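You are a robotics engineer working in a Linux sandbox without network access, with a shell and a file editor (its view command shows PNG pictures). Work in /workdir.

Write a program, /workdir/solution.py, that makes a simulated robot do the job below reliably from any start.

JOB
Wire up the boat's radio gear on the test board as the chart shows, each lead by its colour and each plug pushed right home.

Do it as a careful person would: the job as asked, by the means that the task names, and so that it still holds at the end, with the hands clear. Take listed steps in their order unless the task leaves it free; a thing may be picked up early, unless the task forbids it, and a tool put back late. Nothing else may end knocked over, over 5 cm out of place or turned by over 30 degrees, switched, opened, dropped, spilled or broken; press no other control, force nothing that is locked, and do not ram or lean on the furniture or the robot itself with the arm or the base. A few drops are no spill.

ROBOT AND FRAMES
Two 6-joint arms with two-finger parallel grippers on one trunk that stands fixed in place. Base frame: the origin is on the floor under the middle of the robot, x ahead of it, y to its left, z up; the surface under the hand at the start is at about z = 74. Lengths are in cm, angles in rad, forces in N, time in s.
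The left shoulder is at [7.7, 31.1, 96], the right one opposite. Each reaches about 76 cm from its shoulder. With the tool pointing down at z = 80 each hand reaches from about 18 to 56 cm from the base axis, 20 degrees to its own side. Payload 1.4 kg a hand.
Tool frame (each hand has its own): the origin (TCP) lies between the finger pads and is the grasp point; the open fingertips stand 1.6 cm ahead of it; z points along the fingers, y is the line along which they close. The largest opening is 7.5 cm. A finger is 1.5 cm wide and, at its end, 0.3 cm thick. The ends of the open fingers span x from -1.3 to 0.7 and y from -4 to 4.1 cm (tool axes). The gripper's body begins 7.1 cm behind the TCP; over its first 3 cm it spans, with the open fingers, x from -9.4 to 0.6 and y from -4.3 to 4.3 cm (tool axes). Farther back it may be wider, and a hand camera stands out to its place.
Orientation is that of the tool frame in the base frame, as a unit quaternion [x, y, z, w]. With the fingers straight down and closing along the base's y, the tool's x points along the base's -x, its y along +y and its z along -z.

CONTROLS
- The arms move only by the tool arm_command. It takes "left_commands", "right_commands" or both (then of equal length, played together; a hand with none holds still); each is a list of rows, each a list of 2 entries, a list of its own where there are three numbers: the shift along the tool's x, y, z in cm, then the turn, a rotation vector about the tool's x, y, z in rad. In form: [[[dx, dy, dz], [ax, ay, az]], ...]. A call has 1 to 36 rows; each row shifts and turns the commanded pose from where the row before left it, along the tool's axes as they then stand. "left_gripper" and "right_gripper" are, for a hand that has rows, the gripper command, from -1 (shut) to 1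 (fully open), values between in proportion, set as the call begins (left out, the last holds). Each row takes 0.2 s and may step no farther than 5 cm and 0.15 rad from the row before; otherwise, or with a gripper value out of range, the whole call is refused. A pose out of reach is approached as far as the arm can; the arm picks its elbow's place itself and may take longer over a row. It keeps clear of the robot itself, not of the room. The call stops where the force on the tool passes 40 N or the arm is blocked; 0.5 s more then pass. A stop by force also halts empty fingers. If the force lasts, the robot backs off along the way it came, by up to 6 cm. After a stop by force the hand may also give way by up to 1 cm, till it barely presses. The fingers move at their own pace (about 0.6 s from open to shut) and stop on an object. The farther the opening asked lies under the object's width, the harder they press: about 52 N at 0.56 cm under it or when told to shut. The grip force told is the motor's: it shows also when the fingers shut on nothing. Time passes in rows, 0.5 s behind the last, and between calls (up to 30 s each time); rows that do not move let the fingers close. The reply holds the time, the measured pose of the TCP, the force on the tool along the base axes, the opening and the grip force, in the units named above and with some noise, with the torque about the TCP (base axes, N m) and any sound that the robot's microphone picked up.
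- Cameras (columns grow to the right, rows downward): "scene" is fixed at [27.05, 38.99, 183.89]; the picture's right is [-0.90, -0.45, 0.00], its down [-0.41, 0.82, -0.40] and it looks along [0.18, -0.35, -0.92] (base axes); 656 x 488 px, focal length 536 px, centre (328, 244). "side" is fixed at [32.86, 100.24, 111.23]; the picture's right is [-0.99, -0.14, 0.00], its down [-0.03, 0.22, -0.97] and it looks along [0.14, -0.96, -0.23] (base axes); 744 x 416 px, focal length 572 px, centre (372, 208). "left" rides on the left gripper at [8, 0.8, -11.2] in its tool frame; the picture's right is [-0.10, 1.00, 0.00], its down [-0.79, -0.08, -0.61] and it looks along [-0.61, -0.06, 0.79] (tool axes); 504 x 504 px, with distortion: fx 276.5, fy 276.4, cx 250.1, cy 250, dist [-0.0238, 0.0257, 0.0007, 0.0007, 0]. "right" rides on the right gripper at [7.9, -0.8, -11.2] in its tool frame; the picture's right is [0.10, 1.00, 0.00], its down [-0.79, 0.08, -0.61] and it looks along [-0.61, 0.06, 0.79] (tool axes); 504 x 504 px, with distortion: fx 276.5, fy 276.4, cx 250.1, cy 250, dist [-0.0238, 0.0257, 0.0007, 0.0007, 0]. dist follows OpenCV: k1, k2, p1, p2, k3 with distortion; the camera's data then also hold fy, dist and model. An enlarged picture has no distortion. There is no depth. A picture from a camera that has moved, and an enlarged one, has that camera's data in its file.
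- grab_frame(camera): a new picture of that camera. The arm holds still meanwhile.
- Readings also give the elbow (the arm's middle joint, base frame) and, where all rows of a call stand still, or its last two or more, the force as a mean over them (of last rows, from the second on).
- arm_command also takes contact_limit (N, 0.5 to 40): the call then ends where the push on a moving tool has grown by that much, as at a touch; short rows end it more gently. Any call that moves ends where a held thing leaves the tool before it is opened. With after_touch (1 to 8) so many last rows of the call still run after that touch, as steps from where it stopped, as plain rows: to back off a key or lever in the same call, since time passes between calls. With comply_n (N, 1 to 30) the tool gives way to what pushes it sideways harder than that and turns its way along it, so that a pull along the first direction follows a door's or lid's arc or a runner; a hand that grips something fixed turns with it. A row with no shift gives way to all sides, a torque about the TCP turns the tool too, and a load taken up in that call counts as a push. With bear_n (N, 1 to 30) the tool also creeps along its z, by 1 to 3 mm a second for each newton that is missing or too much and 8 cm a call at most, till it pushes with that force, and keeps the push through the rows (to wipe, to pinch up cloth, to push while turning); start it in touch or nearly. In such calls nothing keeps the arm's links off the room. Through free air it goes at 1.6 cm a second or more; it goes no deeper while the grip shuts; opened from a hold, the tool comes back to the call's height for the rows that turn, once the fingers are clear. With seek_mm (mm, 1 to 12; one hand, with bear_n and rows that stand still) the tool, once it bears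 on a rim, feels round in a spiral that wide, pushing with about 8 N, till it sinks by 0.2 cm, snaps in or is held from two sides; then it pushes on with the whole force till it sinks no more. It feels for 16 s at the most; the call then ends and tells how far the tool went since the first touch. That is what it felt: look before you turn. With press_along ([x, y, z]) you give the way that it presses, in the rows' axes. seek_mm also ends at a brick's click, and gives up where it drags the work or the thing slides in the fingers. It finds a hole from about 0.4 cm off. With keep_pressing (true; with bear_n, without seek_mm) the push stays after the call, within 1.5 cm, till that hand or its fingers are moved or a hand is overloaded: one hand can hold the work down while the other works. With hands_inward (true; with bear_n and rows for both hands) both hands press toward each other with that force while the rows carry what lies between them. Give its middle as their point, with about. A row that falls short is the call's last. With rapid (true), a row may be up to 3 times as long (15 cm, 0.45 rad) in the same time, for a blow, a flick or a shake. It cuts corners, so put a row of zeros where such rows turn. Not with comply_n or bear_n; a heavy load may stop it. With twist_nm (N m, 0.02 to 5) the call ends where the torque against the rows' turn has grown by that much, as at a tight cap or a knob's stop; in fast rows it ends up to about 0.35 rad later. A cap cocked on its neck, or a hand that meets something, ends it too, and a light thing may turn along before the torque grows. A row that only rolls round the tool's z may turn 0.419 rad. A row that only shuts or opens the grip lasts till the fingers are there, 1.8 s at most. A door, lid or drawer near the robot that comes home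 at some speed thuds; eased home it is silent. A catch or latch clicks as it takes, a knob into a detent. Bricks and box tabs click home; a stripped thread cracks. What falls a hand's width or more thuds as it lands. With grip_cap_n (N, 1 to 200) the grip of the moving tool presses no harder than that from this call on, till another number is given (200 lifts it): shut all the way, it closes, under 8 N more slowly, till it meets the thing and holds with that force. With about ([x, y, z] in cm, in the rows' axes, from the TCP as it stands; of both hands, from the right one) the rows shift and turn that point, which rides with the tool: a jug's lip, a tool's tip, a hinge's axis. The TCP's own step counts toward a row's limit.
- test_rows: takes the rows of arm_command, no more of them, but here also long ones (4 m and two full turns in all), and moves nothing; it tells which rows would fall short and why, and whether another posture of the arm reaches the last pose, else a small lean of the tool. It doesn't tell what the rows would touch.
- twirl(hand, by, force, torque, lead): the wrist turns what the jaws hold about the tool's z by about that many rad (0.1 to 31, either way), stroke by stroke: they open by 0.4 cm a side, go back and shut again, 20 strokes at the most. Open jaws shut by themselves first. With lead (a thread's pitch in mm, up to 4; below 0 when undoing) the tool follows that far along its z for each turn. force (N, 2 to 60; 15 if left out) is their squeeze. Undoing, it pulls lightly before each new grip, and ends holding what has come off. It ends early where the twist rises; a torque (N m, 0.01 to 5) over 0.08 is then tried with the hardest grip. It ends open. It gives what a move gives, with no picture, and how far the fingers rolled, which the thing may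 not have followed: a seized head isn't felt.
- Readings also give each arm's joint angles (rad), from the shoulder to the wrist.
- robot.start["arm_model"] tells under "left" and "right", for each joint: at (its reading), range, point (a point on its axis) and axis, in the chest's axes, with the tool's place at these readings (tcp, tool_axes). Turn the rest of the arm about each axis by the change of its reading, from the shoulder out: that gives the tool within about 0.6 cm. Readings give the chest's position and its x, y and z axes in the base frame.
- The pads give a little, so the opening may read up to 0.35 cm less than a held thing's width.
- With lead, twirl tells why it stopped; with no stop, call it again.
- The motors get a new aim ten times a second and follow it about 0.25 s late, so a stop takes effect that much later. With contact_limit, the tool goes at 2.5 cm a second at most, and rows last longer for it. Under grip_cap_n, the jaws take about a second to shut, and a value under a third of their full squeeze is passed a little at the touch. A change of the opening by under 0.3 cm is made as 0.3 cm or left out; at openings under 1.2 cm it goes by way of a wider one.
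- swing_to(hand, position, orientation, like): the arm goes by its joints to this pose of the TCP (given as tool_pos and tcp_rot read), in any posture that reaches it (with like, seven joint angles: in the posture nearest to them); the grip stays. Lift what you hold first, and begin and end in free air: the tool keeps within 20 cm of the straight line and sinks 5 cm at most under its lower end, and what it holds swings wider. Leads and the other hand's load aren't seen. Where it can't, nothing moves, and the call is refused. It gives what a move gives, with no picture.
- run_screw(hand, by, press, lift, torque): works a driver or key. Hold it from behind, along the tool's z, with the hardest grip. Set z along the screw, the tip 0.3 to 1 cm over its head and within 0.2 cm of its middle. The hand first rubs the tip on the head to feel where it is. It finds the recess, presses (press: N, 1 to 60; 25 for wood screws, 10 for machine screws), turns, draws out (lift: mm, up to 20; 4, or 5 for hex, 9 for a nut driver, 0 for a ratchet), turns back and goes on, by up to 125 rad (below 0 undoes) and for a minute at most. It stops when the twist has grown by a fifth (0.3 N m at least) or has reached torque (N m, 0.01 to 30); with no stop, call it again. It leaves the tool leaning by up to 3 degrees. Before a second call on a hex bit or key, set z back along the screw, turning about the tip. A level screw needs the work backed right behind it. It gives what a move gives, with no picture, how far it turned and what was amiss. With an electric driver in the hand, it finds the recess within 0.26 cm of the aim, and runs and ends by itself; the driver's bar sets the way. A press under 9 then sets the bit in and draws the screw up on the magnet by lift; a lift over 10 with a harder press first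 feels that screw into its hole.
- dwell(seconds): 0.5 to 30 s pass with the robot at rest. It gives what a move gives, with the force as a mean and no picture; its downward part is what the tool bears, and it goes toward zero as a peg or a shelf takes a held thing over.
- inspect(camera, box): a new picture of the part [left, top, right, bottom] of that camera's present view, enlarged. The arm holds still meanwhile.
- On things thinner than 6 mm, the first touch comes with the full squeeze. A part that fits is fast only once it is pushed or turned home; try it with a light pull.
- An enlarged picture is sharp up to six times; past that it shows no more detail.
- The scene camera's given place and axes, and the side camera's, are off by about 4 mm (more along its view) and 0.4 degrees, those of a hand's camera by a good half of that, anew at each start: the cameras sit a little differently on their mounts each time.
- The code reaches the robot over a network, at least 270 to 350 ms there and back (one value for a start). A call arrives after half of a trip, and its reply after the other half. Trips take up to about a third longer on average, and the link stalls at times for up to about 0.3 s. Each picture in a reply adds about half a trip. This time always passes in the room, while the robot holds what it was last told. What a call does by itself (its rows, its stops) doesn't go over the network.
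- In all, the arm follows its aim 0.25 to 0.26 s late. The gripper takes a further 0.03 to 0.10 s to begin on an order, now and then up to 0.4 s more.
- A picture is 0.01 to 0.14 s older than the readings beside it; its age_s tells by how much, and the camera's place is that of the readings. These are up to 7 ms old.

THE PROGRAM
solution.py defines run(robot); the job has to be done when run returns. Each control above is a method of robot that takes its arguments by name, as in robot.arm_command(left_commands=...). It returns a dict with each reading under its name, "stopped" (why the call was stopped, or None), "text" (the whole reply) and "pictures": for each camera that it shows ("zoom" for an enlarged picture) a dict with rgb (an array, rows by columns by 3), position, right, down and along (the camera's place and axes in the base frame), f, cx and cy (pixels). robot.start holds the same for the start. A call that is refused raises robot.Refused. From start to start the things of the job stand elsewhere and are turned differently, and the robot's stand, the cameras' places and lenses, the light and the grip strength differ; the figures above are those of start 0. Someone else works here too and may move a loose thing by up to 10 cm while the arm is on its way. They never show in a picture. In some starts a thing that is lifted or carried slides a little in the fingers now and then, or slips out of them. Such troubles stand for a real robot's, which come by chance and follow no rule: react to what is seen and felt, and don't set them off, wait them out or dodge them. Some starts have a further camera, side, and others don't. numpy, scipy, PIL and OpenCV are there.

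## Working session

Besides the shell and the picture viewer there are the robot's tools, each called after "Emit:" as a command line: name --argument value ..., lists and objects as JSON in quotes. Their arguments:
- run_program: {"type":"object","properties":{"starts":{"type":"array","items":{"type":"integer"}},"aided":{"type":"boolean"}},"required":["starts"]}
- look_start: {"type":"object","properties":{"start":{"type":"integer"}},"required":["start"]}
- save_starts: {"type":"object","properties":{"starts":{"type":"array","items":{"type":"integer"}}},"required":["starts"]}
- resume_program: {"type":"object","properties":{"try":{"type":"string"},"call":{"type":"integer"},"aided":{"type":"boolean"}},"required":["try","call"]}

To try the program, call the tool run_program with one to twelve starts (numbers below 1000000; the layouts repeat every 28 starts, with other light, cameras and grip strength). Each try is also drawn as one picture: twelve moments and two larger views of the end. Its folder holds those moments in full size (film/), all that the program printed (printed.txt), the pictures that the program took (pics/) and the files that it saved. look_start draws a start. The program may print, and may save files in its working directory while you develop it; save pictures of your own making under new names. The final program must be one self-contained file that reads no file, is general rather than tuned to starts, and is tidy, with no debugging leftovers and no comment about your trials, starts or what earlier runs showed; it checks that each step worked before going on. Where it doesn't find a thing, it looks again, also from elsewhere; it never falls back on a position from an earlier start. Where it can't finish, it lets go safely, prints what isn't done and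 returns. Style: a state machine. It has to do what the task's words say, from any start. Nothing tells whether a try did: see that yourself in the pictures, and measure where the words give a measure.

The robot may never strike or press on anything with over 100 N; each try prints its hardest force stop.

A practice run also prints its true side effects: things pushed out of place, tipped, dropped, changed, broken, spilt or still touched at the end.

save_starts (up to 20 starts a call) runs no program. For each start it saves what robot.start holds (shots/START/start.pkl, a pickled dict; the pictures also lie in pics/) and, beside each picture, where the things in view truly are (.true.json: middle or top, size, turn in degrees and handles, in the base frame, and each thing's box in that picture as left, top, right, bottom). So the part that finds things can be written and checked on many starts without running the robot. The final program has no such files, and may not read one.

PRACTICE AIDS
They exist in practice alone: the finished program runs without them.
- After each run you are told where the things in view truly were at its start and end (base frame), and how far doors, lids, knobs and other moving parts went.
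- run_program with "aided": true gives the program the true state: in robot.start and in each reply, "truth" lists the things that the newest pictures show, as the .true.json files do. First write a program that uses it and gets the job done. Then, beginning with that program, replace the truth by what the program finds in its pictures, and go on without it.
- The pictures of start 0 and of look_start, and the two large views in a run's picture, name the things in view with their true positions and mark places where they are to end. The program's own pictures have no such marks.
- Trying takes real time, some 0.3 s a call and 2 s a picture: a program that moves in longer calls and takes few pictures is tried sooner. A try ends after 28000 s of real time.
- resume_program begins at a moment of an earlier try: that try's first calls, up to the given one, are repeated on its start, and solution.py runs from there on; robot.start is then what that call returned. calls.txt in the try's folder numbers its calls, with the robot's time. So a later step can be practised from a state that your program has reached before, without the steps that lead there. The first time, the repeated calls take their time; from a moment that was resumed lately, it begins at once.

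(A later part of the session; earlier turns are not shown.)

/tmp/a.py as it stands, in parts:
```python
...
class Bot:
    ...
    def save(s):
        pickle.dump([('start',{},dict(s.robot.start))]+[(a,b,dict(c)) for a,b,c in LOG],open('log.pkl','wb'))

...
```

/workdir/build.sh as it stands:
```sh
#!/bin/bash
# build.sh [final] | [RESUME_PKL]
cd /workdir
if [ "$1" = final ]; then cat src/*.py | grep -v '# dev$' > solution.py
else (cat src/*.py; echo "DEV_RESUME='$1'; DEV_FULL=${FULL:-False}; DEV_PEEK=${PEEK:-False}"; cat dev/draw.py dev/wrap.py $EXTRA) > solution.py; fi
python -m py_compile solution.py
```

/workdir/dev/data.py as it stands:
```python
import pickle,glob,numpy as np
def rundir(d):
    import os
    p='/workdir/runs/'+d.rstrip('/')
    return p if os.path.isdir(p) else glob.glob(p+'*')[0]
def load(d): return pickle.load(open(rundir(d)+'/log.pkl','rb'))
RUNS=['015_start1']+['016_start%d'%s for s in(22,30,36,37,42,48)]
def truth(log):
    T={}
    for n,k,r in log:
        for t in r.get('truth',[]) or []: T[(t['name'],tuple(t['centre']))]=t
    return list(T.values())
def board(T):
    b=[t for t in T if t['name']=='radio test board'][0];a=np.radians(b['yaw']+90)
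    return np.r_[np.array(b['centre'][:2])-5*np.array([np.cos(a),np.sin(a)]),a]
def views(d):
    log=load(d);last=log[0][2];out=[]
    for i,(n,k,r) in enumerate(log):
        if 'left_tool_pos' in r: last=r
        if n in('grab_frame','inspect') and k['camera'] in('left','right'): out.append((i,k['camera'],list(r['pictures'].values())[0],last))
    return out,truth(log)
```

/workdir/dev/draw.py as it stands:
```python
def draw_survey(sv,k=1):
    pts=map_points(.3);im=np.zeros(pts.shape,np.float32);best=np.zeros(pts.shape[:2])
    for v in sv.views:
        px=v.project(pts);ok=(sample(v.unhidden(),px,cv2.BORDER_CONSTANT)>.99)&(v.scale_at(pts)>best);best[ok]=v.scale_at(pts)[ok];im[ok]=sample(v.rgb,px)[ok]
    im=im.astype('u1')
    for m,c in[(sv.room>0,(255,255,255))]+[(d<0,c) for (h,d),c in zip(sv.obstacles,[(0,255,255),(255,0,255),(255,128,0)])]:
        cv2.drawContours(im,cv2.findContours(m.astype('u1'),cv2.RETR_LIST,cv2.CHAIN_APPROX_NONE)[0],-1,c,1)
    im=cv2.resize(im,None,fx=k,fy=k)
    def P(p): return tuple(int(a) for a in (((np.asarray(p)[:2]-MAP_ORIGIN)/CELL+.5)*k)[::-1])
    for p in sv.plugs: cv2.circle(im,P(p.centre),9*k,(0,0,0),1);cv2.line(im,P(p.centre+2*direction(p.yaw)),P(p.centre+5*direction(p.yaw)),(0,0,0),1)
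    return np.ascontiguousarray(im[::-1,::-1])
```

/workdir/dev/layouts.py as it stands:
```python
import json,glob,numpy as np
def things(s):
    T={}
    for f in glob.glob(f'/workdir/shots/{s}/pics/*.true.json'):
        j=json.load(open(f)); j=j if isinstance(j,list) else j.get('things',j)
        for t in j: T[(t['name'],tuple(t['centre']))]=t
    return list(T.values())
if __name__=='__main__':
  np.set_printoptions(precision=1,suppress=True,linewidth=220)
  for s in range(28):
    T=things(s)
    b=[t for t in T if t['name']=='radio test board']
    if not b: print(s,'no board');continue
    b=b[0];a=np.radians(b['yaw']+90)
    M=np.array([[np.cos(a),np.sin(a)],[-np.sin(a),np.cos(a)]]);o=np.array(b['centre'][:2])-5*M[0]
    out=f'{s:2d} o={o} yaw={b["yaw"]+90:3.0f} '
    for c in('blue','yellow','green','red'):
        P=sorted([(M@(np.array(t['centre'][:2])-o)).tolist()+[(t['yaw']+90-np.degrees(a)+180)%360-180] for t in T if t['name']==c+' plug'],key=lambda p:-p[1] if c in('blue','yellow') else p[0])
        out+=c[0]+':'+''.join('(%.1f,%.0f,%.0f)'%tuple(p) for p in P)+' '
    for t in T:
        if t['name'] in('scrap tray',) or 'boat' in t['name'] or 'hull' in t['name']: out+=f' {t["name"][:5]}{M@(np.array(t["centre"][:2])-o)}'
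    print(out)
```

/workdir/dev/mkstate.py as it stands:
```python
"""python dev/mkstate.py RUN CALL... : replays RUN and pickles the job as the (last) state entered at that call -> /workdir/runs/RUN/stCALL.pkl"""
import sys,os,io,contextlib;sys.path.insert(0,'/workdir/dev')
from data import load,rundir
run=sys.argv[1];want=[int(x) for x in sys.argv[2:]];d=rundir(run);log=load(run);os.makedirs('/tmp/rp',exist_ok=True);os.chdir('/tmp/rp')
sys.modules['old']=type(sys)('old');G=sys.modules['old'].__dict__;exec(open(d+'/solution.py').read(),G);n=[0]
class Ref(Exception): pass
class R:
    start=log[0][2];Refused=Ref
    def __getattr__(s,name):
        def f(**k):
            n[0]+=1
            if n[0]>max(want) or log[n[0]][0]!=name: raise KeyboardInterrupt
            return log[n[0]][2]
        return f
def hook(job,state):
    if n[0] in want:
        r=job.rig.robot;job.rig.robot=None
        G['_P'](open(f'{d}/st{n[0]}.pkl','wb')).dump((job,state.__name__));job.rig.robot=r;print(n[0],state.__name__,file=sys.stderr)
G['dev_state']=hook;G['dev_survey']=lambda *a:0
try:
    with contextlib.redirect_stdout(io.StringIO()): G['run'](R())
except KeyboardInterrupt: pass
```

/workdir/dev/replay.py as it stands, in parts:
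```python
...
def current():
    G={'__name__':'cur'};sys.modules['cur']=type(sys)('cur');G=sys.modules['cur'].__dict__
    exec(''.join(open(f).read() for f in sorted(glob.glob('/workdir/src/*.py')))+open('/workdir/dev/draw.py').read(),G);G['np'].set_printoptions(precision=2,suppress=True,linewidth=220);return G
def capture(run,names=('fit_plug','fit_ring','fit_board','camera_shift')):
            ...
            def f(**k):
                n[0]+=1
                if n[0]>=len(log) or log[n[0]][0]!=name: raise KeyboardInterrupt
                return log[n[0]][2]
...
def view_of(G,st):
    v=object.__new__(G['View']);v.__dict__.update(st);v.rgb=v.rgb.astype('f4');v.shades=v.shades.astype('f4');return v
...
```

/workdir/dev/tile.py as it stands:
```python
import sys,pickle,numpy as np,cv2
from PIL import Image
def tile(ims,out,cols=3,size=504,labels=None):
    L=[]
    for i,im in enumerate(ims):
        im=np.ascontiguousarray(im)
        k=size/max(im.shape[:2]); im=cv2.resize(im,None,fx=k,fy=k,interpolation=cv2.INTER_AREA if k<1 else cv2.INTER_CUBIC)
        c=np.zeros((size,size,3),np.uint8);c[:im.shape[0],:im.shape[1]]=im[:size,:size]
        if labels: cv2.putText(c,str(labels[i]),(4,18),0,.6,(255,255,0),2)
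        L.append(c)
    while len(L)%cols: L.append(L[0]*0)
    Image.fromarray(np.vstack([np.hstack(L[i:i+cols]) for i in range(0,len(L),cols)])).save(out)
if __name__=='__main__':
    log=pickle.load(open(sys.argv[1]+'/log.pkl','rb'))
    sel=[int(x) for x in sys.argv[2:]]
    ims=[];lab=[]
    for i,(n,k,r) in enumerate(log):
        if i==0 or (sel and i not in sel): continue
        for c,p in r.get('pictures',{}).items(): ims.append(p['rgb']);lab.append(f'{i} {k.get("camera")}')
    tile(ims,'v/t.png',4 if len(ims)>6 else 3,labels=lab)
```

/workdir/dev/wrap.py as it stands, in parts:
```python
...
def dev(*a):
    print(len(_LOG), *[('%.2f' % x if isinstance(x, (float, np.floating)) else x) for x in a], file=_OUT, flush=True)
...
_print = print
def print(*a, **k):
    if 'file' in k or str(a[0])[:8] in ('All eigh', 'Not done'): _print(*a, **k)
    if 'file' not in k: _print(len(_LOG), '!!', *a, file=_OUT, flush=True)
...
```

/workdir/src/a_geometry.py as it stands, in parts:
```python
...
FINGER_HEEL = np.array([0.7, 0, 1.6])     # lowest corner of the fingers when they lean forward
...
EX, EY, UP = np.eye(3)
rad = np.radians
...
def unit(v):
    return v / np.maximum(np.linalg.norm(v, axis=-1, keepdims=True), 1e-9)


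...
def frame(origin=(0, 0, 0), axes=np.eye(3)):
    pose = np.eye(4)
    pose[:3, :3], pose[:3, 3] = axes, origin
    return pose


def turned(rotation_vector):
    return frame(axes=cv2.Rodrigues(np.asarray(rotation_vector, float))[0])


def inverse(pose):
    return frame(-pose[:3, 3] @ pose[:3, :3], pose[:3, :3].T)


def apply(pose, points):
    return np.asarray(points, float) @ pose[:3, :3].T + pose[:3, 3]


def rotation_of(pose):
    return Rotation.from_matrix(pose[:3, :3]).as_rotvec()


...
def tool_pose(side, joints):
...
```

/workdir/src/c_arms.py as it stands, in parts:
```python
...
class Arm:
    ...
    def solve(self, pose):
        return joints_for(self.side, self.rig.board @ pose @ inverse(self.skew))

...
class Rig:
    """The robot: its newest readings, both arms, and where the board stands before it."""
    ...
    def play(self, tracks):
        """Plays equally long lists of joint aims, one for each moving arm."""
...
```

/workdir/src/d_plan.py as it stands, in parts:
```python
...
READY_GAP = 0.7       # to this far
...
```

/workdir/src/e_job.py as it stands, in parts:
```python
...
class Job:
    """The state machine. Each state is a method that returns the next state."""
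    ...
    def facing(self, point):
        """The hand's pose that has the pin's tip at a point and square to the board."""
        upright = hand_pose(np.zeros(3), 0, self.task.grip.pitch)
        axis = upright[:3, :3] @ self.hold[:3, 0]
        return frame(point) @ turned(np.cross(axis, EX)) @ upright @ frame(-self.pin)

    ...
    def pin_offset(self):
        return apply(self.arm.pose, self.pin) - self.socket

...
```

```bash
cd /workdir; python dev/layouts.py | cut -c1-200; python - <<'E'
from PIL import Image
import numpy as np
I=[np.array(Image.open(f'/workdir/runs/021_start{s}/map00.png').crop((20,20,520,280))) for s in (1,8,14,23)]
Image.fromarray(np.vstack([np.hstack(I[:2]),np.hstack(I[2:])])).save('/workdir/v/m.png')
E
```

```text
 0 o=[50.9 -3. ] yaw=  7 b:(-3.3,21,82)(-8.2,-15,-98) y:(-9.0,24,77)(-17.9,-16,-103) g:(-10.3,30,168)(25.4,22,-13) r:(-16.9,-27,161)(17.4,-38,-19)  scrap[-7.  45.2]
1 no board
 2 o=[ 48.1 -15.9] yaw=  2 b:(-21.2,14,115)(-10.8,-19,-99) y:(-11.8,21,107)(-18.8,-16,-55) g:(-6.4,33,171)(29.8,28,-9) r:(-13.1,-38,-172)(22.6,-33,8)  scrap[-13.1  42.4]
3 no board
 4 o=[ 47.4 -10.3] yaw=  1 b:(-9.2,19,87)(-11.1,-17,-93) y:(-15.3,15,88)(-16.9,-26,-92) g:(-11.4,30,178)(25.2,29,-2) r:(-12.0,-25,177)(24.0,-27,-3)  scrap[-13.2  41.5]
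 5 o=[50.4 -4.6] yaw= -3 b:(-14.7,13,93)(-13.0,-24,-87) y:(-6.6,24,90)(-6.7,-17,-90) g:(-18.7,27,-176)(17.9,30,4) r:(-9.9,-30,-171)(25.7,-24,9)  scrap[-19.   39.7]
 6 o=[ 52.2 -15. ] yaw=  9 b:(-7.0,13,81)(-12.7,-24,-99) y:(-6.6,22,73)(-18.7,-17,-107) g:(-5.6,29,176)(30.8,27,-4) r:(-22.7,-33,-178)  scrap[-7.1 42.6]
7 no board
 8 o=[47. -6.] yaw=-10 b:(-20.9,16,102)(-5.7,-17,-69) y:(-19.4,23,109)(-11.2,-17,-72) g:(-14.0,24,-167)(21.6,32,13) r:(-6.2,-33,-168)(29.2,-26,12)  scrap[-20.6  39.1]
9 no board
10 o=[48.6 -5.7] yaw= -7 b:(-13.2,9,103)(-5.1,-27,-77) y:(-18.4,13,93)(-16.6,-28,-87) g:(-22.8,30,-180)(13.8,30,0) r:(-15.0,-36,-172)(20.7,-31,8)  scrap[-20.1  39.5] launc[-8.4 55.1]
11 o=[45.8 -5.9] yaw= -3 b:(-9.0,25,96)(-5.2,-12,-84) y:(-17.6,16,90)(-17.2,-25,-90) g:(-18.1,31,-178)(18.5,32,2) r:(-13.3,-35,-168)(22.1,-28,12)  scrap[-14.5  41.2]
12 o=[45.5 -7.4] yaw= -8 b:(-10.1,19,97)(-5.9,-17,-83) y:(-15.8,21,96)(-11.8,-20,-84) g:(-13.3,30,178)(23.3,29,-2) r:(-8.5,-32,-180)(27.6,-32,0)  scrap[-18.   41.3]
13 no board
14 no board
15 o=[48.5  2.4] yaw= -6 b:(-14.0,12,106)(-3.9,-23,-74) y:(-20.4,15,93)(-18.0,-26,-87) g:(-21.8,33,-177)(14.8,35,3) r:(-12.1,-32,179)(24.0,-33,-1)  scrap[-19.5  41.8]
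16 o=[48.5 -1.1] yaw= -6 b:(-7.8,19,93)(-5.7,-18,-87) y:(-11.6,17,89)(-12.3,-24,-91) g:(-10.5,26,-173)(25.8,30,7) r:(-8.0,-31,-167)(27.0,-22,14)  scrap[-14.4  40.8]
17 o=[46.9 -3.7] yaw= -4 b:(-5.6,13,88)(-6.6,-23,-92) y:(-14.7,13,90)(-14.5,-29,-90) g:(-14.9,29,175)(21.6,26,-5) r:(-5.9,-30,172)(29.9,-35,-8)  scrap[-16.1  38.6]
18 o=[48.5 -1.3] yaw= -2 b:(-11.9,17,96)(-8.3,-20,-84) y:(-11.4,24,101)(-3.3,-16,-79) g:(-20.2,27,-172)(16.1,33,8) r:(-15.4,-36,-173)(20.4,-31,7)  scrap[-16.5  41.8]
19 o=[49.4 -4.1] yaw=  0 b:(-6.2,21,89)(-6.7,-16,-91) y:(-14.5,16,87)(-16.7,-25,-93) g:(-6.6,32,179) r:(-6.1,-31,177)  scrap[-10.9  40.1]
20 o=[ 49.9 -14.8] yaw=  7 b:(-3.5,25,83)(-8.0,-11,-97) y:(-13.0,21,95)(-9.7,-20,-85) g:(-10.7,29,178)(25.8,28,-2) r:(-10.9,-35,-177)(25.2,-33,3)  scrap[-6.4 41.9]
21 o=[45.2 -7.1] yaw= -7 b:(-11.3,21,101)(-4.4,-15,-79) y:(-17.7,18,95)(-14.1,-23,-85) g:(-19.5,31,-174)(16.9,35,6) r:(-5.8,-29,-167)(29.4,-21,13)  scrap[-16.9  41.3]
22 no board
23 o=[ 47.9 -15. ] yaw=  4 b:(-3.8,16,84)(-7.9,-20,-96) y:(-8.8,16,82)(-14.8,-25,-98) g:(-9.4,32,174)(27.0,28,-6) r:(-15.2,-30,-178)(21.0,-29,2)  scrap[-6.5 41.6]
24 no board
25 o=[49.4  0.8] yaw= -1 b:(-14.4,6,103)(-6.2,-30,-77) y:(-14.9,26,90)(-14.9,-15,-90) g:(-6.6,24,-179)(30.0,25,1) r:(-15.7,-33,173)(20.2,-38,-7)  scrap[-16.6  39.9]
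26 o=[ 46.  -11.5] yaw= -1 b:(-4.4,16,89)(-5.2,-21,-91) y:(-12.8,23,83)(-17.7,-18,-97) g:(-4.1,35,174) r:(-16.0,-31,173)(19.9,-36,-7)  scrap[-13.2  42.3]
27 o=[48.8 -5. ] yaw= -6 b:(-14.5,10,109)(-3.9,-26,-73) y:(-12.5,20,88)(-13.6,-21,-92) g:(-19.7,25,-171)(16.4,30,9) r:(-14.7,-30,-178)(21.5,-28,2)  scrap[-19.5  39.2]
```

View /workdir/v/m.png

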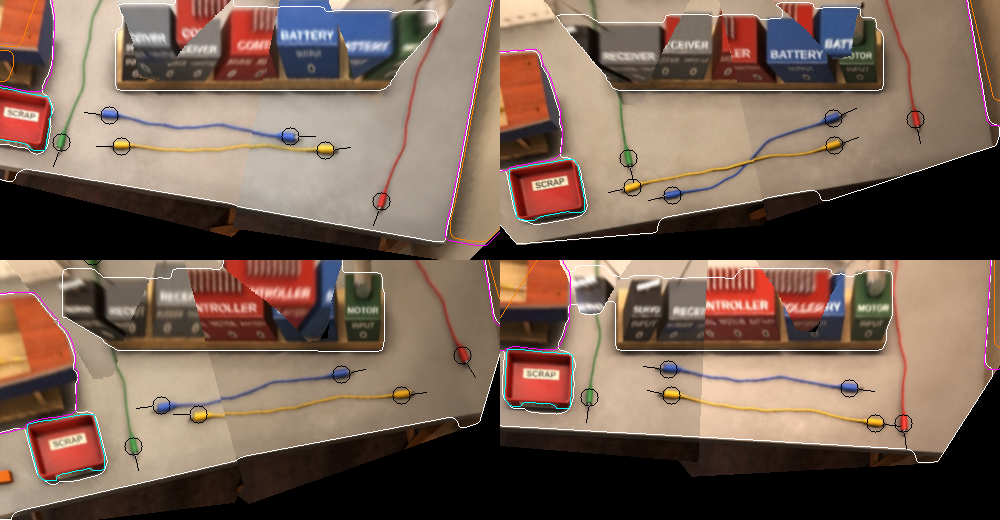

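```bash
cd /workdir; cat > dev/x_push.py <<'E'

def _push(self, forces, dither=0.0, down=0.12, hold=30, side=0.0):
    arm, helper = self.arm, self.helper
    ready = self.facing(self.target - EX * READY_GAP)
    goal = self.facing(self.target + EX * 0.6)
    inside = arm.aim + arm.solve(goal) - arm.solve(ready)
    steadying = helper.aim
    heading = unit(self.holding[:3, 2] * [1, 1, 0])
    press = helper.push(self.holding, FINGER_HEEL, hold * (-UP - 0.2 * heading - 0.1 * EX))
    off = np.linalg.norm((tool_pose(helper.side, steadying + press) - tool_pose(helper.side, steadying))[:3, 3])
    press *= min(1, 18 / off); dev('hold', hold * min(1, 18 / off))
    rows = np.arange(30)
    for force in forces:
        self.rig.heard = ''
        push = arm.push(goal, self.pin, (EX - down * UP + side * EY) * force)
        wy, wz = arm.push(goal, self.pin, EY * dither), arm.push(goal, self.pin, UP * dither)
        w = np.interp(rows, (12, 15, 22, 24), (0, 1, 1, 0))
        try:
          self.rig.play({
            helper: [steadying + press * share for share in np.interp(rows, (2, 10, 23, 28), (0, 1, 1, 0))],
            arm: [inside + (arm.aim - inside) * outside + push * share + k * (wy * np.cos(r * 1.26) + wz * np.sin(r * 1.26)) for r, k, outside, share in
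                  zip(rows, w, np.interp(rows, (-1, 6), (1, 0)), np.interp(rows, (6, 9, 15, 22, 27), (0, 0.2, 1, 1, 0)))]})
        except Setback as e: _print(str(e)[:70])
        _print('push', force, self.pin_offset(), self.rig.heard, apply(helper.pose, FINGER_HEEL) - apply(self.holding, FINGER_HEEL))
        if 'snap' in self.rig.heard: break
    self.rig.robot.inspect(camera=arm.side, box=[130, 130, 370, 370])
Job.push_home = lambda self: _push(self, range(19, 33, 2), dither=3.0)
E
EXTRA=dev/x_push.py ./build.sh /workdir/runs/021_start8/st227.pkl
```

```text
(no output)
```

Emit:
resume_program --try "021_start8" --call 227

```text
start 8: the program ran to its end; ended at 484 s after 8 calls; force stops 0; side effects: rg board is still touched; rg blue b is still touched; picture: runs/022_start8/film.png
truly, at the start (base frame, cm): green lead middle [55.6, 20.8, 74.3]; green plug middle [37.3, 19.9, 74.6], turned 93.0 degrees; green plug middle [73.8, 21.5, 74.6], turned -87.0 degrees; blue lead middle [33.5, -4.4, 74.2]; blue plug middle [29.1, 12.9, 74.6], turned 2.0 degrees; blue plug middle [38.4, -21.8, 74.6], turned -169.0 degrees; yellow lead middle [32.6, -0.2, 74.3]; yellow plug middle [31.9, 20.4, 74.6], turned 9.0 degrees; yellow plug middle [33.0, -20.8, 74.6], turned -172.0 degrees; red lead middle [53.2, -37.1, 74.2]; red plug middle [35.1, -37.8, 74.6], turned 92.0 degrees; red plug middle [71.3, -36.5, 74.6], turned -88.0 degrees; radio test board middle [51.9, -6.9, 80.3], turned -100.0 degrees; scrap tray middle [33.5, 36.0, 75.4], turned -90.0 degrees
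truly, at the end (base frame, cm): green lead middle [55.6, 20.9, 74.3]; green plug middle [37.4, 20.1, 74.6], turned 92.0 degrees; green plug middle [73.8, 21.6, 74.6], turned -87.0 degrees; blue lead middle [39.0, 0.8, 76.2]; blue plug middle [46.8, -0.2, 77.7], turned -100.0 degrees; blue plug middle [47.7, 6.0, 77.7], turned -101.0 degrees; yellow lead middle [35.5, -13.3, 76.0]; yellow plug middle [45.7, -5.0, 77.7], turned -101.0 degrees; yellow plug middle [41.8, -28.2, 77.7], turned -100.0 degrees; red lead middle [53.2, -37.1, 74.2]; red plug middle [35.1, -37.8, 74.6], turned 92.0 degrees; red plug middle [71.3, -36.5, 74.6], turned -88.0 degrees; radio test board middle [51.9, -7.0, 80.2], turned -100.0 degrees; wiring chart middle [78.1, -6.1, 87.3], turned -93.0 degrees; scrap tray middle [33.5, 36.0, 75.4], turned -90.0 degrees; launch hull middle [47.0, 50.0, 79.0], turned -90.0 degrees
push 19 [0.76 0.05 0.11]  [ 0.18  0.05 -0.62]
push 21 [0.95 0.02 0.12]  [ 0.19  0.05 -0.63]
push 23 [ 0.99 -0.02  0.13]  [ 0.21  0.04 -0.64]
push 25 [1.03 0.02 0.13]  [ 0.21  0.02 -0.63]
push 27 [1.04 0.02 0.13]  [ 0.22  0.04 -0.62]
arm_command stopped: stopped in row 20 (left hand): the arm was blocke
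push 29 [1.23 0.14 0.32]  [-0.14  0.17 -0.73]
arm_command stopped: stopped in row 13 (right hand): the arm was block
push 31 [1.05 0.11 0.22]  [-0.06  0.29 -0.65]
Not done: blue (1 not home), green (2 not home), red (2 not home)
```

```bash
cd /workdir; cat > /tmp/a.py <<'E'
import sys;sys.path.insert(0,'/workdir/dev')
from replay import *
G=current();np=G['np'];globals().update({k:G[k] for k in 'frame turned inverse joints_for tool_pose rotation_of Rotation'.split()})
log=load(sys.argv[1]);s=sys.argv[2];P0=None
for n,k,r in log:
    if 'left_tool_pos' in r:
        P=frame(r[s+'_tool_pos'],Rotation.from_quat(r[s+'_tcp_rot']).as_matrix());P0=P if P0 is None else P0
        print(P[:3,3],np.degrees(rotation_of(inverse(P0)@P)),np.array(r[s+'_joint angles'])[[0,1,3,4,5,6]],r[s+'_contact_force'],r[s+'_grip_width'])
from PIL import Image
Image.fromarray(log[-1][2]['pictures']['zoom']['rgb']).save('/workdir/v/t.png')
E
python /tmp/a.py 022_start8 left
```

```text
[45.46  5.55 79.64] [0. 0. 0.] [0.61 0.61 1.88 0.08 1.81 0.37] [-2.6, 2.1, 0.5] 1.08
[46.95  5.29 79.69] [ 0.33 -0.03 -0.1 ] [0.59 0.65 1.81 0.11 1.79 0.36] [-2.5, 0.3, 1.1] 1.08
[47.13  5.22 79.69] [ 0.27 -0.25 -0.21] [0.59 0.65 1.8  0.1  1.79 0.36] [-5.0, 1.9, 3.0] 1.08
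[47.16  5.18 79.7 ] [ 0.31 -0.24 -0.1 ] [0.59 0.65 1.8  0.1  1.79 0.36] [-5.0, 1.6, 5.6] 1.08
[47.21  5.21 79.7 ] [ 0.28 -0.14 -0.21] [0.59 0.65 1.8  0.11 1.79 0.36] [-3.7, 1.7, 3.8] 1.08
[47.22  5.21 79.7 ] [ 0.28 -0.14 -0.21] [0.59 0.65 1.8  0.11 1.79 0.36] [-3.6, 0.8, 5.0] 1.08
[47.41  5.28 79.87] [ 0.07 -0.61 -0.37] [0.58 0.65 1.8  0.1  1.8  0.36] [-3.1, -2.4, 3.9] 1.08
[47.24  5.28 79.79] [ 0.13 -0.24 -0.28] [0.58 0.65 1.8  0.11 1.79 0.36] [-1.6, -1.1, 0.7] 1.08
```

View /workdir/v/t.png

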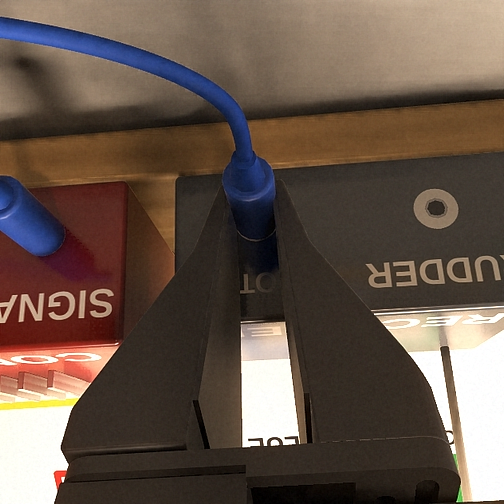

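View /workdir/runs/022_start8/film.png

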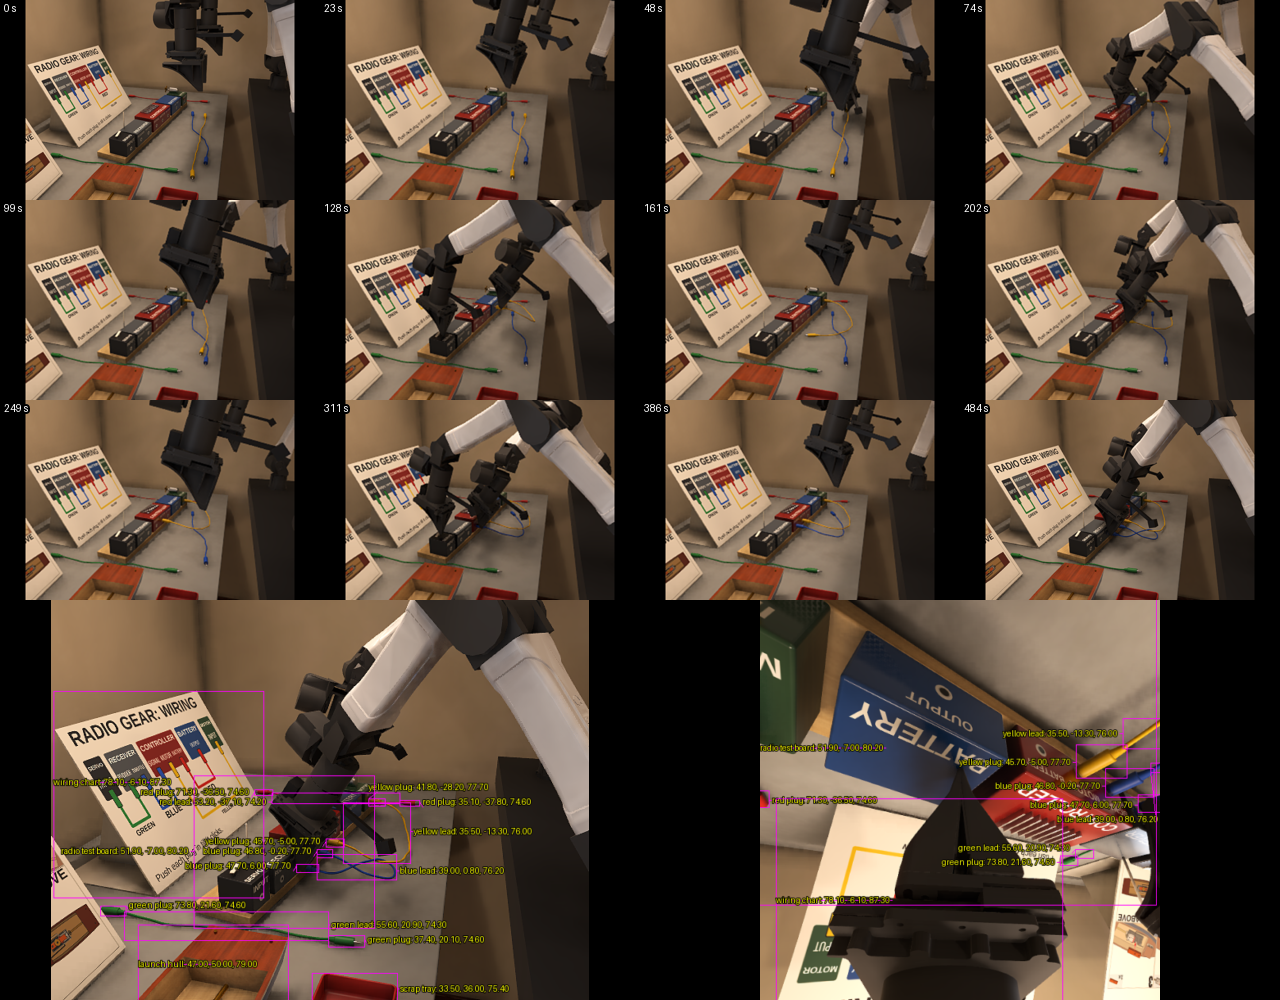

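```bash
cd /workdir; cat > dev/x_push.py <<'E'

def _push(self, cases, hold=30):
    arm, helper = self.arm, self.helper
    ready = self.facing(self.target - EX * READY_GAP)
    goal = self.facing(self.target + EX * 0.6)
    inside = arm.aim + arm.solve(goal) - arm.solve(ready)
    steadying = helper.aim
    heading = unit(self.holding[:3, 2] * [1, 1, 0])
    press = helper.push(self.holding, FINGER_HEEL, hold * (-UP - 0.2 * heading - 0.1 * EX))
    off = np.linalg.norm((tool_pose(helper.side, steadying + press) - tool_pose(helper.side, steadying))[:3, 3])
    press *= min(1, 17 / off); dev('hold', hold * min(1, 17 / off))
    rows = np.arange(30)
    for force, down, side, pitch, yaw in cases:
        self.rig.heard = ''
        tip = apply(goal, self.pin)
        push = arm.push(goal, self.pin, (EX - down * UP + side * EY) * force)
        push = push + arm.solve(frame(tip) @ turned(rad([0, pitch, yaw])) @ frame(-tip) @ goal) - arm.solve(goal)
        try:
          self.rig.play({
            helper: [steadying + press * share for share in np.interp(rows, (2, 10, 23, 28), (0, 1, 1, 0))],
            arm: [inside + (arm.aim - inside) * outside + push * share for r, outside, share in
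                  zip(rows, np.interp(rows, (-1, 6), (1, 0)), np.interp(rows, (6, 9, 16, 21, 27), (0, 0.2, 1, 1, 0)))]})
        except Setback as e: _print(str(e)[:70])
        _print('push', force, down, side, pitch, yaw, self.pin_offset(), self.rig.heard)
        if 'snap' in self.rig.heard: break
Job.push_home = lambda self: _push(self, [(23,.12,0,0,0),(23,0,0,0,0),(23,-.15,0,0,0),(23,.3,0,0,0),(23,.1,.15,0,0),(23,.1,-.15,0,0),(23,.1,0,-5,0),(23,.1,0,5,0),(23,.1,0,0,5),(23,.1,0,0,-5)])
E
EXTRA=dev/x_push.py ./build.sh /workdir/runs/021_start8/st227.pkl
```

```text
(no output)
```

Emit:
resume_program --try "021_start8" --call 227

```text
start 8: the program ran to its end; ended at 488 s after 7 calls; force stops 0; side effects: rg board is still touched; rg blue b is still touched; picture: runs/023_start8/film.png
truly, at the start (base frame, cm): green lead middle [55.6, 20.8, 74.3]; green plug middle [37.3, 19.9, 74.6], turned 93.0 degrees; green plug middle [73.8, 21.5, 74.6], turned -87.0 degrees; blue lead middle [33.5, -4.4, 74.2]; blue plug middle [29.1, 12.9, 74.6], turned 2.0 degrees; blue plug middle [38.4, -21.8, 74.6], turned -169.0 degrees; yellow lead middle [32.6, -0.2, 74.3]; yellow plug middle [31.9, 20.4, 74.6], turned 9.0 degrees; yellow plug middle [33.0, -20.8, 74.6], turned -172.0 degrees; red lead middle [53.2, -37.1, 74.2]; red plug middle [35.1, -37.8, 74.6], turned 92.0 degrees; red plug middle [71.3, -36.5, 74.6], turned -88.0 degrees; radio test board middle [51.9, -6.9, 80.3], turned -100.0 degrees; scrap tray middle [33.5, 36.0, 75.4], turned -90.0 degrees
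truly, at the end (base frame, cm): green lead middle [55.6, 20.9, 74.3]; green plug middle [37.3, 20.0, 74.6], turned 93.0 degrees; green plug middle [73.8, 21.6, 74.6], turned -87.0 degrees; blue lead middle [39.0, 0.8, 76.1]; blue plug middle [46.8, -0.2, 77.7], turned -100.0 degrees; blue plug middle [47.7, 6.0, 77.7], turned -100.0 degrees; yellow lead middle [35.5, -13.3, 76.0]; yellow plug middle [45.6, -5.0, 77.7], turned -101.0 degrees; yellow plug middle [41.8, -28.2, 77.7], turned -100.0 degrees; red lead middle [53.2, -37.1, 74.2]; red plug middle [35.1, -37.8, 74.6], turned 92.0 degrees; red plug middle [71.3, -36.5, 74.6], turned -88.0 degrees; radio test board middle [51.9, -7.0, 80.3], turned -100.0 degrees; wiring chart middle [78.1, -6.1, 87.3], turned -93.0 degrees; scrap tray middle [33.5, 36.0, 75.4], turned -90.0 degrees; launch hull middle [47.0, 50.0, 79.0], turned -90.0 degrees
push 23 0.12 0 0 0 [1.   0.05 0.13] 
push 23 0 0 0 0 [1.01 0.05 0.13] 
push 23 -0.15 0 0 0 [1.01 0.03 0.13] 
push 23 0.3 0 0 0 [0.97 0.04 0.12] 
push 23 0.1 0.15 0 0 [0.98 0.03 0.12] 
push 23 0.1 -0.15 0 0 [0.98 0.04 0.11] 
push 23 0.1 0 -5 0 [0.93 0.01 0.15] snap
Not done: blue (1 not home), green (2 not home), red (2 not home)
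```

```bash
cd /workdir; sed -i 's/^Job.push_home.*/Job.push_home = lambda self: _push(self, [(f,.1,0,p,0) for f in (13,15,17,19,21,23,25) for p in (-3,-6)])/' dev/x_push.py
EXTRA=dev/x_push.py ./build.sh /workdir/runs/021_start8/st227.pkl
```

```text
(no output)
```

Emit:
resume_program --try "021_start8" --call 227

```text
start 8: the program ran to its end; ended at 460 s after 3 calls; force stops 0; side effects: rg board is still touched; rg blue b is still touched; picture: runs/024_start8/film.png
truly, at the start (base frame, cm): green lead middle [55.6, 20.8, 74.3]; green plug middle [37.3, 19.9, 74.6], turned 93.0 degrees; green plug middle [73.8, 21.5, 74.6], turned -87.0 degrees; blue lead middle [33.5, -4.4, 74.2]; blue plug middle [29.1, 12.9, 74.6], turned 2.0 degrees; blue plug middle [38.4, -21.8, 74.6], turned -169.0 degrees; yellow lead middle [32.6, -0.2, 74.3]; yellow plug middle [31.9, 20.4, 74.6], turned 9.0 degrees; yellow plug middle [33.0, -20.8, 74.6], turned -172.0 degrees; red lead middle [53.2, -37.1, 74.2]; red plug middle [35.1, -37.8, 74.6], turned 92.0 degrees; red plug middle [71.3, -36.5, 74.6], turned -88.0 degrees; radio test board middle [51.9, -6.9, 80.3], turned -100.0 degrees; scrap tray middle [33.5, 36.0, 75.4], turned -90.0 degrees
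truly, at the end (base frame, cm): green lead middle [55.6, 20.8, 74.3]; green plug middle [37.3, 20.0, 74.6], turned 92.0 degrees; green plug middle [73.8, 21.6, 74.6], turned -87.0 degrees; blue lead middle [39.0, 0.8, 76.1]; blue plug middle [46.8, -0.2, 77.7], turned -100.0 degrees; blue plug middle [47.7, 6.0, 77.7], turned -100.0 degrees; yellow lead middle [35.5, -13.3, 76.0]; yellow plug middle [45.6, -5.0, 77.7], turned -101.0 degrees; yellow plug middle [41.8, -28.2, 77.7], turned -100.0 degrees; red lead middle [53.2, -37.1, 74.2]; red plug middle [35.1, -37.8, 74.6], turned 92.0 degrees; red plug middle [71.3, -36.5, 74.6], turned -88.0 degrees; radio test board middle [51.9, -6.9, 80.3], turned -100.0 degrees; wiring chart middle [78.1, -6.1, 87.3], turned -93.0 degrees; scrap tray middle [33.5, 36.0, 75.4], turned -90.0 degrees; launch hull middle [47.0, 50.0, 79.0], turned -90.0 degrees
push 13 0.1 0 -3 0 [0.61 0.05 0.1 ] 
push 13 0.1 0 -6 0 [0.62 0.04 0.12] 
push 15 0.1 0 -3 0 [0.93 0.05 0.18] snap
Not done: blue (1 not home), green (2 not home), red (2 not home)
```

```bash
cd /workdir
python - <<'E'
import sys;sys.path.insert(0,'/workdir/dev')
from data import load
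log=load('021_start8')
for i in (631,633): r=log[i][2];print(r['text'][:300],'...',r['text'][-900:],'\n')
for i in (284,285,286): r=log[i][2];print(r['left_tool_pos'],r['left_contact_force'],r['left_grip_width'],r['left_joint angles'],r['left_elbow'])
log=load('021_start23')
for i in (78,79,80): r=log[i][2];print(r['right_tool_pos'],r['right_contact_force'],r['right_grip_width'],r['right_joint angles'])
E
grep -A8 '^7[0-9] TASK' runs/021_start23/dev.txt | cut -c1-120
```

```text
time_s: 1274.4
left_tool_pos: [30.34, -5.49, 83.88]
left_tcp_rot: [-0.124, 0.939, 0.041, 0.318]
left_contact_force: [0.8, -1.3, 0.5]
left_ft_torque: [0.03, 0.02, -0.04]
left_grip_width: 3.19
left_grasp_force: 0.0
left_joint angles: [1.121, 0.616, 0.0, 1.621, 0.761, 2.21, 1.337]
left_elbow: [13.51, 1 ...  [-0.124, 0.939, 0.041, 0.318]
left_contact_force: [0.8, -1.3, 0.5]
left_ft_torque: [0.03, 0.02, -0.04]
left_grip_width: 3.19
left_grasp_force: 0.0
left_joint angles: [1.121, 0.616, 0.0, 1.621, 0.761, 2.21, 1.337]
left_elbow: [13.51, 14.41, 117.5]
left hand out of reach, approached as far as the arm can: row 1 (row 1: the arm would meet the robot's body; short by 0.9 cm and 0.0 rad)
right_tool_pos: [27.19, -35.47, 101.31]
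right_tcp_rot: [0.026, 0.992, -0.008, 0.124]
right_contact_force: [-0.8, 1.0, -1.4]
right_ft_torque: [0.01, 0.05, -0.02]
right_grip_width: 0.0
right_grasp_force: 44.4
right_joint angles: [-0.244, -0.257, 0.0, 1.902, 1.248, 1.532, -0.188]
right_elbow: [1.49, -28.91, 121.5]
left joints allow a turn about the tool's z of: [3.491, -0.698]
chest position: [0.02, -0.02, 95.99]
chest axes: [[1.0, 0.0, 0.0], [0.0, 1.0, 0.0], [0.0, 0.0, 1.0]]
stops so far: 2, the hardest at 40 N 

time_s: 1276.7
left_tool_pos: [30.09, -5.93, 83.65]
left_tcp_rot: [-0.123, 0.939, 0.04, 0.317]
left_contact_force: [-0.9, 2.7, 0.4]
left_ft_torque: [0.04, 0.02, -0.03]
left_grip_width: 3.19
left_grasp_force: 0.0
left_joint angles: [1.131, 0.63, 0.0, 1.609, 0.764, 2.21, 1.346]
left_elbow: [13.51, 14. ... ot: [-0.123, 0.939, 0.04, 0.317]
left_contact_force: [-0.9, 2.7, 0.4]
left_ft_torque: [0.04, 0.02, -0.03]
left_grip_width: 3.19
left_grasp_force: 0.0
left_joint angles: [1.131, 0.63, 0.0, 1.609, 0.764, 2.21, 1.346]
left_elbow: [13.51, 14.09, 117.3]
left hand out of reach, approached as far as the arm can: row 4 (row 4: the arm would meet the robot's body; short by 0.9 cm and 0.0 rad)
right_tool_pos: [27.23, -35.48, 101.33]
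right_tcp_rot: [0.026, 0.992, -0.008, 0.125]
right_contact_force: [-0.8, 0.4, -1.1]
right_ft_torque: [0.0, 0.07, -0.04]
right_grip_width: 0.0
right_grasp_force: 44.5
right_joint angles: [-0.244, -0.257, 0.0, 1.901, 1.248, 1.532, -0.188]
right_elbow: [1.49, -28.91, 121.5]
left joints allow a turn about the tool's z of: [2.967, -0.524]
chest position: [0.02, -0.02, 95.99]
chest axes: [[1.0, 0.0, 0.0], [0.0, 1.0, 0.0], [0.0, 0.0, 1.0]]
stops so far: 2, the hardest at 40 N 

[38.85, 25.45, 78.16] [0.1, -0.6, 0.9] 3.19 [0.253, 0.29, 0.0, 2.508, -0.222, 1.932, 0.525] [15.21, 27.59, 121.32]
[38.75, 25.54, 76.29] [-5.3, -3.4, 13.7] 3.19 [0.25, 0.368, 0.0, 2.524, -0.311, 1.936, 0.539] [17.12, 27.19, 120.6]
[38.91, 25.62, 76.39] [0.6, -0.1, 2.2] 1.49 [0.251, 0.367, 0.0, 2.524, -0.316, 1.943, 0.539] [17.1, 27.1, 120.7]
[37.39, -38.63, 77.81] [0.2, -0.4, 1.6] 3.2 [-0.202, 0.286, 0.0, 2.503, -0.195, 1.787, 0.332]
[37.19, -38.62, 75.69] [-3.5, 0.8, 10.6] 3.2 [-0.201, 0.372, 0.0, 2.524, -0.302, 1.791, 0.333]
[37.37, -38.68, 75.73] [0.4, 0.6, -0.1] 1.63 [-0.201, 0.374, 0.0, 2.524, -0.311, 1.792, 0.333]
72 TASK yellow [-11.2 -23.8] -36.00 right [35.  0.  0.] False 3.20 cost 0.16 socket -22.80 None None False
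72 == take real 198 t 142.00
77 camera shift None
77 hover 1.30 [-0.48  0.11  0.13] [-1.27 -0.78] 0.86
78 above [ 0.06 -0.06  0.13]
79 down [-0.14 -0.04 -0.19] [-3.5, 0.8, 10.6]
80 STOPPED arm_command stopped in row 1 (right hand): the force on the tool passed its limit at 40 N (the readings are f
80 !! take: arm_command stopped: stopped in row 1 (right hand): the force on the tool passed its limit at 40 N (the read
80 == recover real 209 t 157.80
```

```bash
cd /workdir; cat dev/tile.py; python dev/tile.py runs/021_start8 10 121 170 206 311 372 2>&1 | tail -1
```

```text
import sys,pickle,numpy as np,cv2
from PIL import Image
def tile(ims,out,cols=3,size=504,labels=None):
    L=[]
    for i,im in enumerate(ims):
        im=np.ascontiguousarray(im)
        k=size/max(im.shape[:2]); im=cv2.resize(im,None,fx=k,fy=k,interpolation=cv2.INTER_AREA if k<1 else cv2.INTER_CUBIC)
        c=np.zeros((size,size,3),np.uint8);c[:im.shape[0],:im.shape[1]]=im[:size,:size]
        if labels: cv2.putText(c,str(labels[i]),(4,18),0,.6,(255,255,0),2)
        L.append(c)
    while len(L)%cols: L.append(L[0]*0)
    Image.fromarray(np.vstack([np.hstack(L[i:i+cols]) for i in range(0,len(L),cols)])).save(out)
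if __name__=='__main__':
    log=pickle.load(open(sys.argv[1]+'/log.pkl','rb'))
    sel=[int(x) for x in sys.argv[2:]]
    ims=[];lab=[]
    for i,(n,k,r) in enumerate(log):
        if i==0 or (sel and i not in sel): continue
        for c,p in r.get('pictures',{}).items(): ims.append(p['rgb']);lab.append(f'{i} {k.get("camera")}')
    tile(ims,'v/t.png',4 if len(ims)>6 else 3,labels=lab)
```

View /workdir/v/t.png

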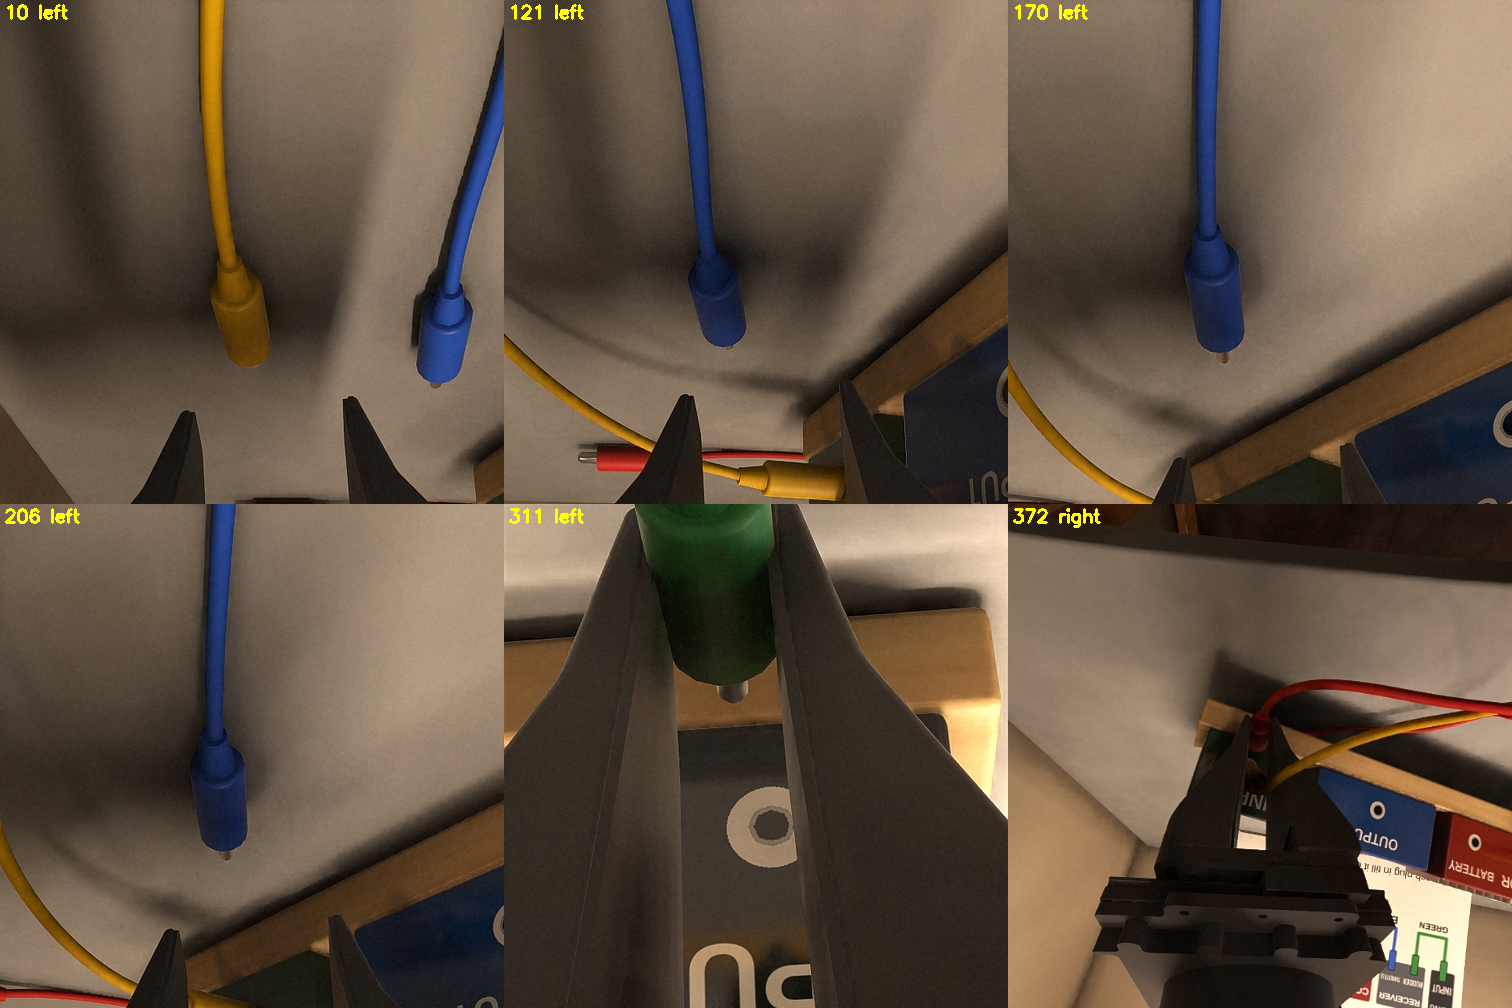

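```bash
cd /workdir; cat > /tmp/a.py <<'E'
import sys;sys.path.insert(0,'/workdir/dev')
from replay import *
import replay
_l=replay.load; replay.load=lambda r:_l(r)[:210]
C=[c for c in capture('021_start8',('find_plugs',)) if len(c[3][1])<1000]
pickle.dump(C,open('/tmp/hov.pkl','wb'))
G=current();np=G['np']
for n,name,st,a,k,r in C:
    v=view_of(G,st);col,pl=a;c=pl.mean(0);o=np.arange(-3.6,3.7,.2)
    out=[]
    for z in(-1,0,1,2,3):
        P=c+np.array([[x,y,z] for x in o for y in o]);f=G['find_plugs'](v,col,P)
        out.append('%.2f%s'%(f[0].score,(f[0].centre-c)[:2]) if f else '-')
    print(n,col,len(r),*out)
E
python /tmp/a.py
```

```text
10 yellow 1 0.99[ 0.6 -3.6] 1.13[ 0.4 -3. ] 1.30[ 0.6 -3.4] 1.30[ 0.  -1.2] 1.30[-0.4  0.8]
22 yellow 1 1.30[ 0.6 -0.4] 1.30[-0.2  0.6] 1.30[-1.   1.8] 1.25[-1.8  2.6] 1.20[-2.6  3.6]
55 yellow 1 1.30[-1.2  2.8] 1.30[-0.8  1.2] 1.30[-0.6  0. ] 1.30[-0.2 -1.8] 0.97[ 0.  -2.4]
87 yellow 1 1.30[1.6 0.6] 1.30[0.4 0. ] 1.30[-1.2 -0.8] 1.30[-2.6 -1.4] 1.21[-3.4 -1.8]
121 blue 1 - 1.13[ 0.2 -3.2] 1.30[ 0.2 -3.2] 1.24[-0.6 -0.8] 1.03[-1.6  2. ]
133 blue 1 1.30[-2.4  2.4] 1.30[-1.6  0.8] 1.30[-0.8 -0.6] 1.30[-0.2 -2. ] 1.11[ 0.4 -3.2]
170 blue 1 1.14[ 1.2 -3.2] 1.29[ 1.4 -3. ] 1.28[ 0.4 -1.8] 1.22[-0.6 -0.8] 1.22[-1.8  0.6]
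182 blue 1 1.13[ 1.8 -3.4] 1.29[ 2.2 -3.4] 1.24[ 1.  -2.2] 1.25[-0.4 -0.6] 1.18[-1.6  0.6]
194 blue 1 1.15[ 1.8 -3.2] 1.28[ 2. -3.] 1.24[ 1. -2.] 1.24[-0.4 -0.4] 1.21[-1.6  0.8]
206 blue 1 1.14[ 1.6 -3. ] 1.29[ 1.8 -2.8] 1.26[ 0.8 -1.8] 1.20[-0.4 -0.6] 1.19[-1.6  0.8]
```

```bash
cd /workdir; cat > dev/x_body.py <<'E'

def run(robot):
    import re
    rig = Rig(robot); arm = rig.arms[0]
    for j2, j3, j4 in [(-0.6,2.0,1.2),(-0.3,2.0,1.0),(0,1.5,1.2),(0,2.3,0.5),(0.3,1.5,1.0),(0.3,2.3,0.2),(0.6,1.6,0.7),(0.6,2.1,0.2),(0.9,1.2,0.7),(0.9,1.7,0.2),(1.2,0.9,0.7)]:
      out=[]
      for j1s in (np.arange(0.6,1.9,0.04),):
        P = arm.reading; rows = []
        for j1 in j1s:
            Q = tool_pose('left', np.array([j1, j2, j3, j4, 1.57, 0])); m = inverse(P) @ Q; P = Q
            rows.append([m[:3, 3].tolist(), rotation_of(m).tolist()])
        try:
            t = robot.test_rows(left_commands=rows)['text']
            m = re.search(r'row (\d+)', t)
            _print(j2, j3, m and round(j1s[int(m.group(1)) - 1], 2), t[:130].replace('\n', ' ') if j2 in (-0.6, 0.6) else re.findall(r': (the [a-z\' ]+)', t)[:1])
        except robot.Refused as e: _print(j2, j3, e)
E
EXTRA=dev/x_body.py ./build.sh
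```

```text
(no output)
```

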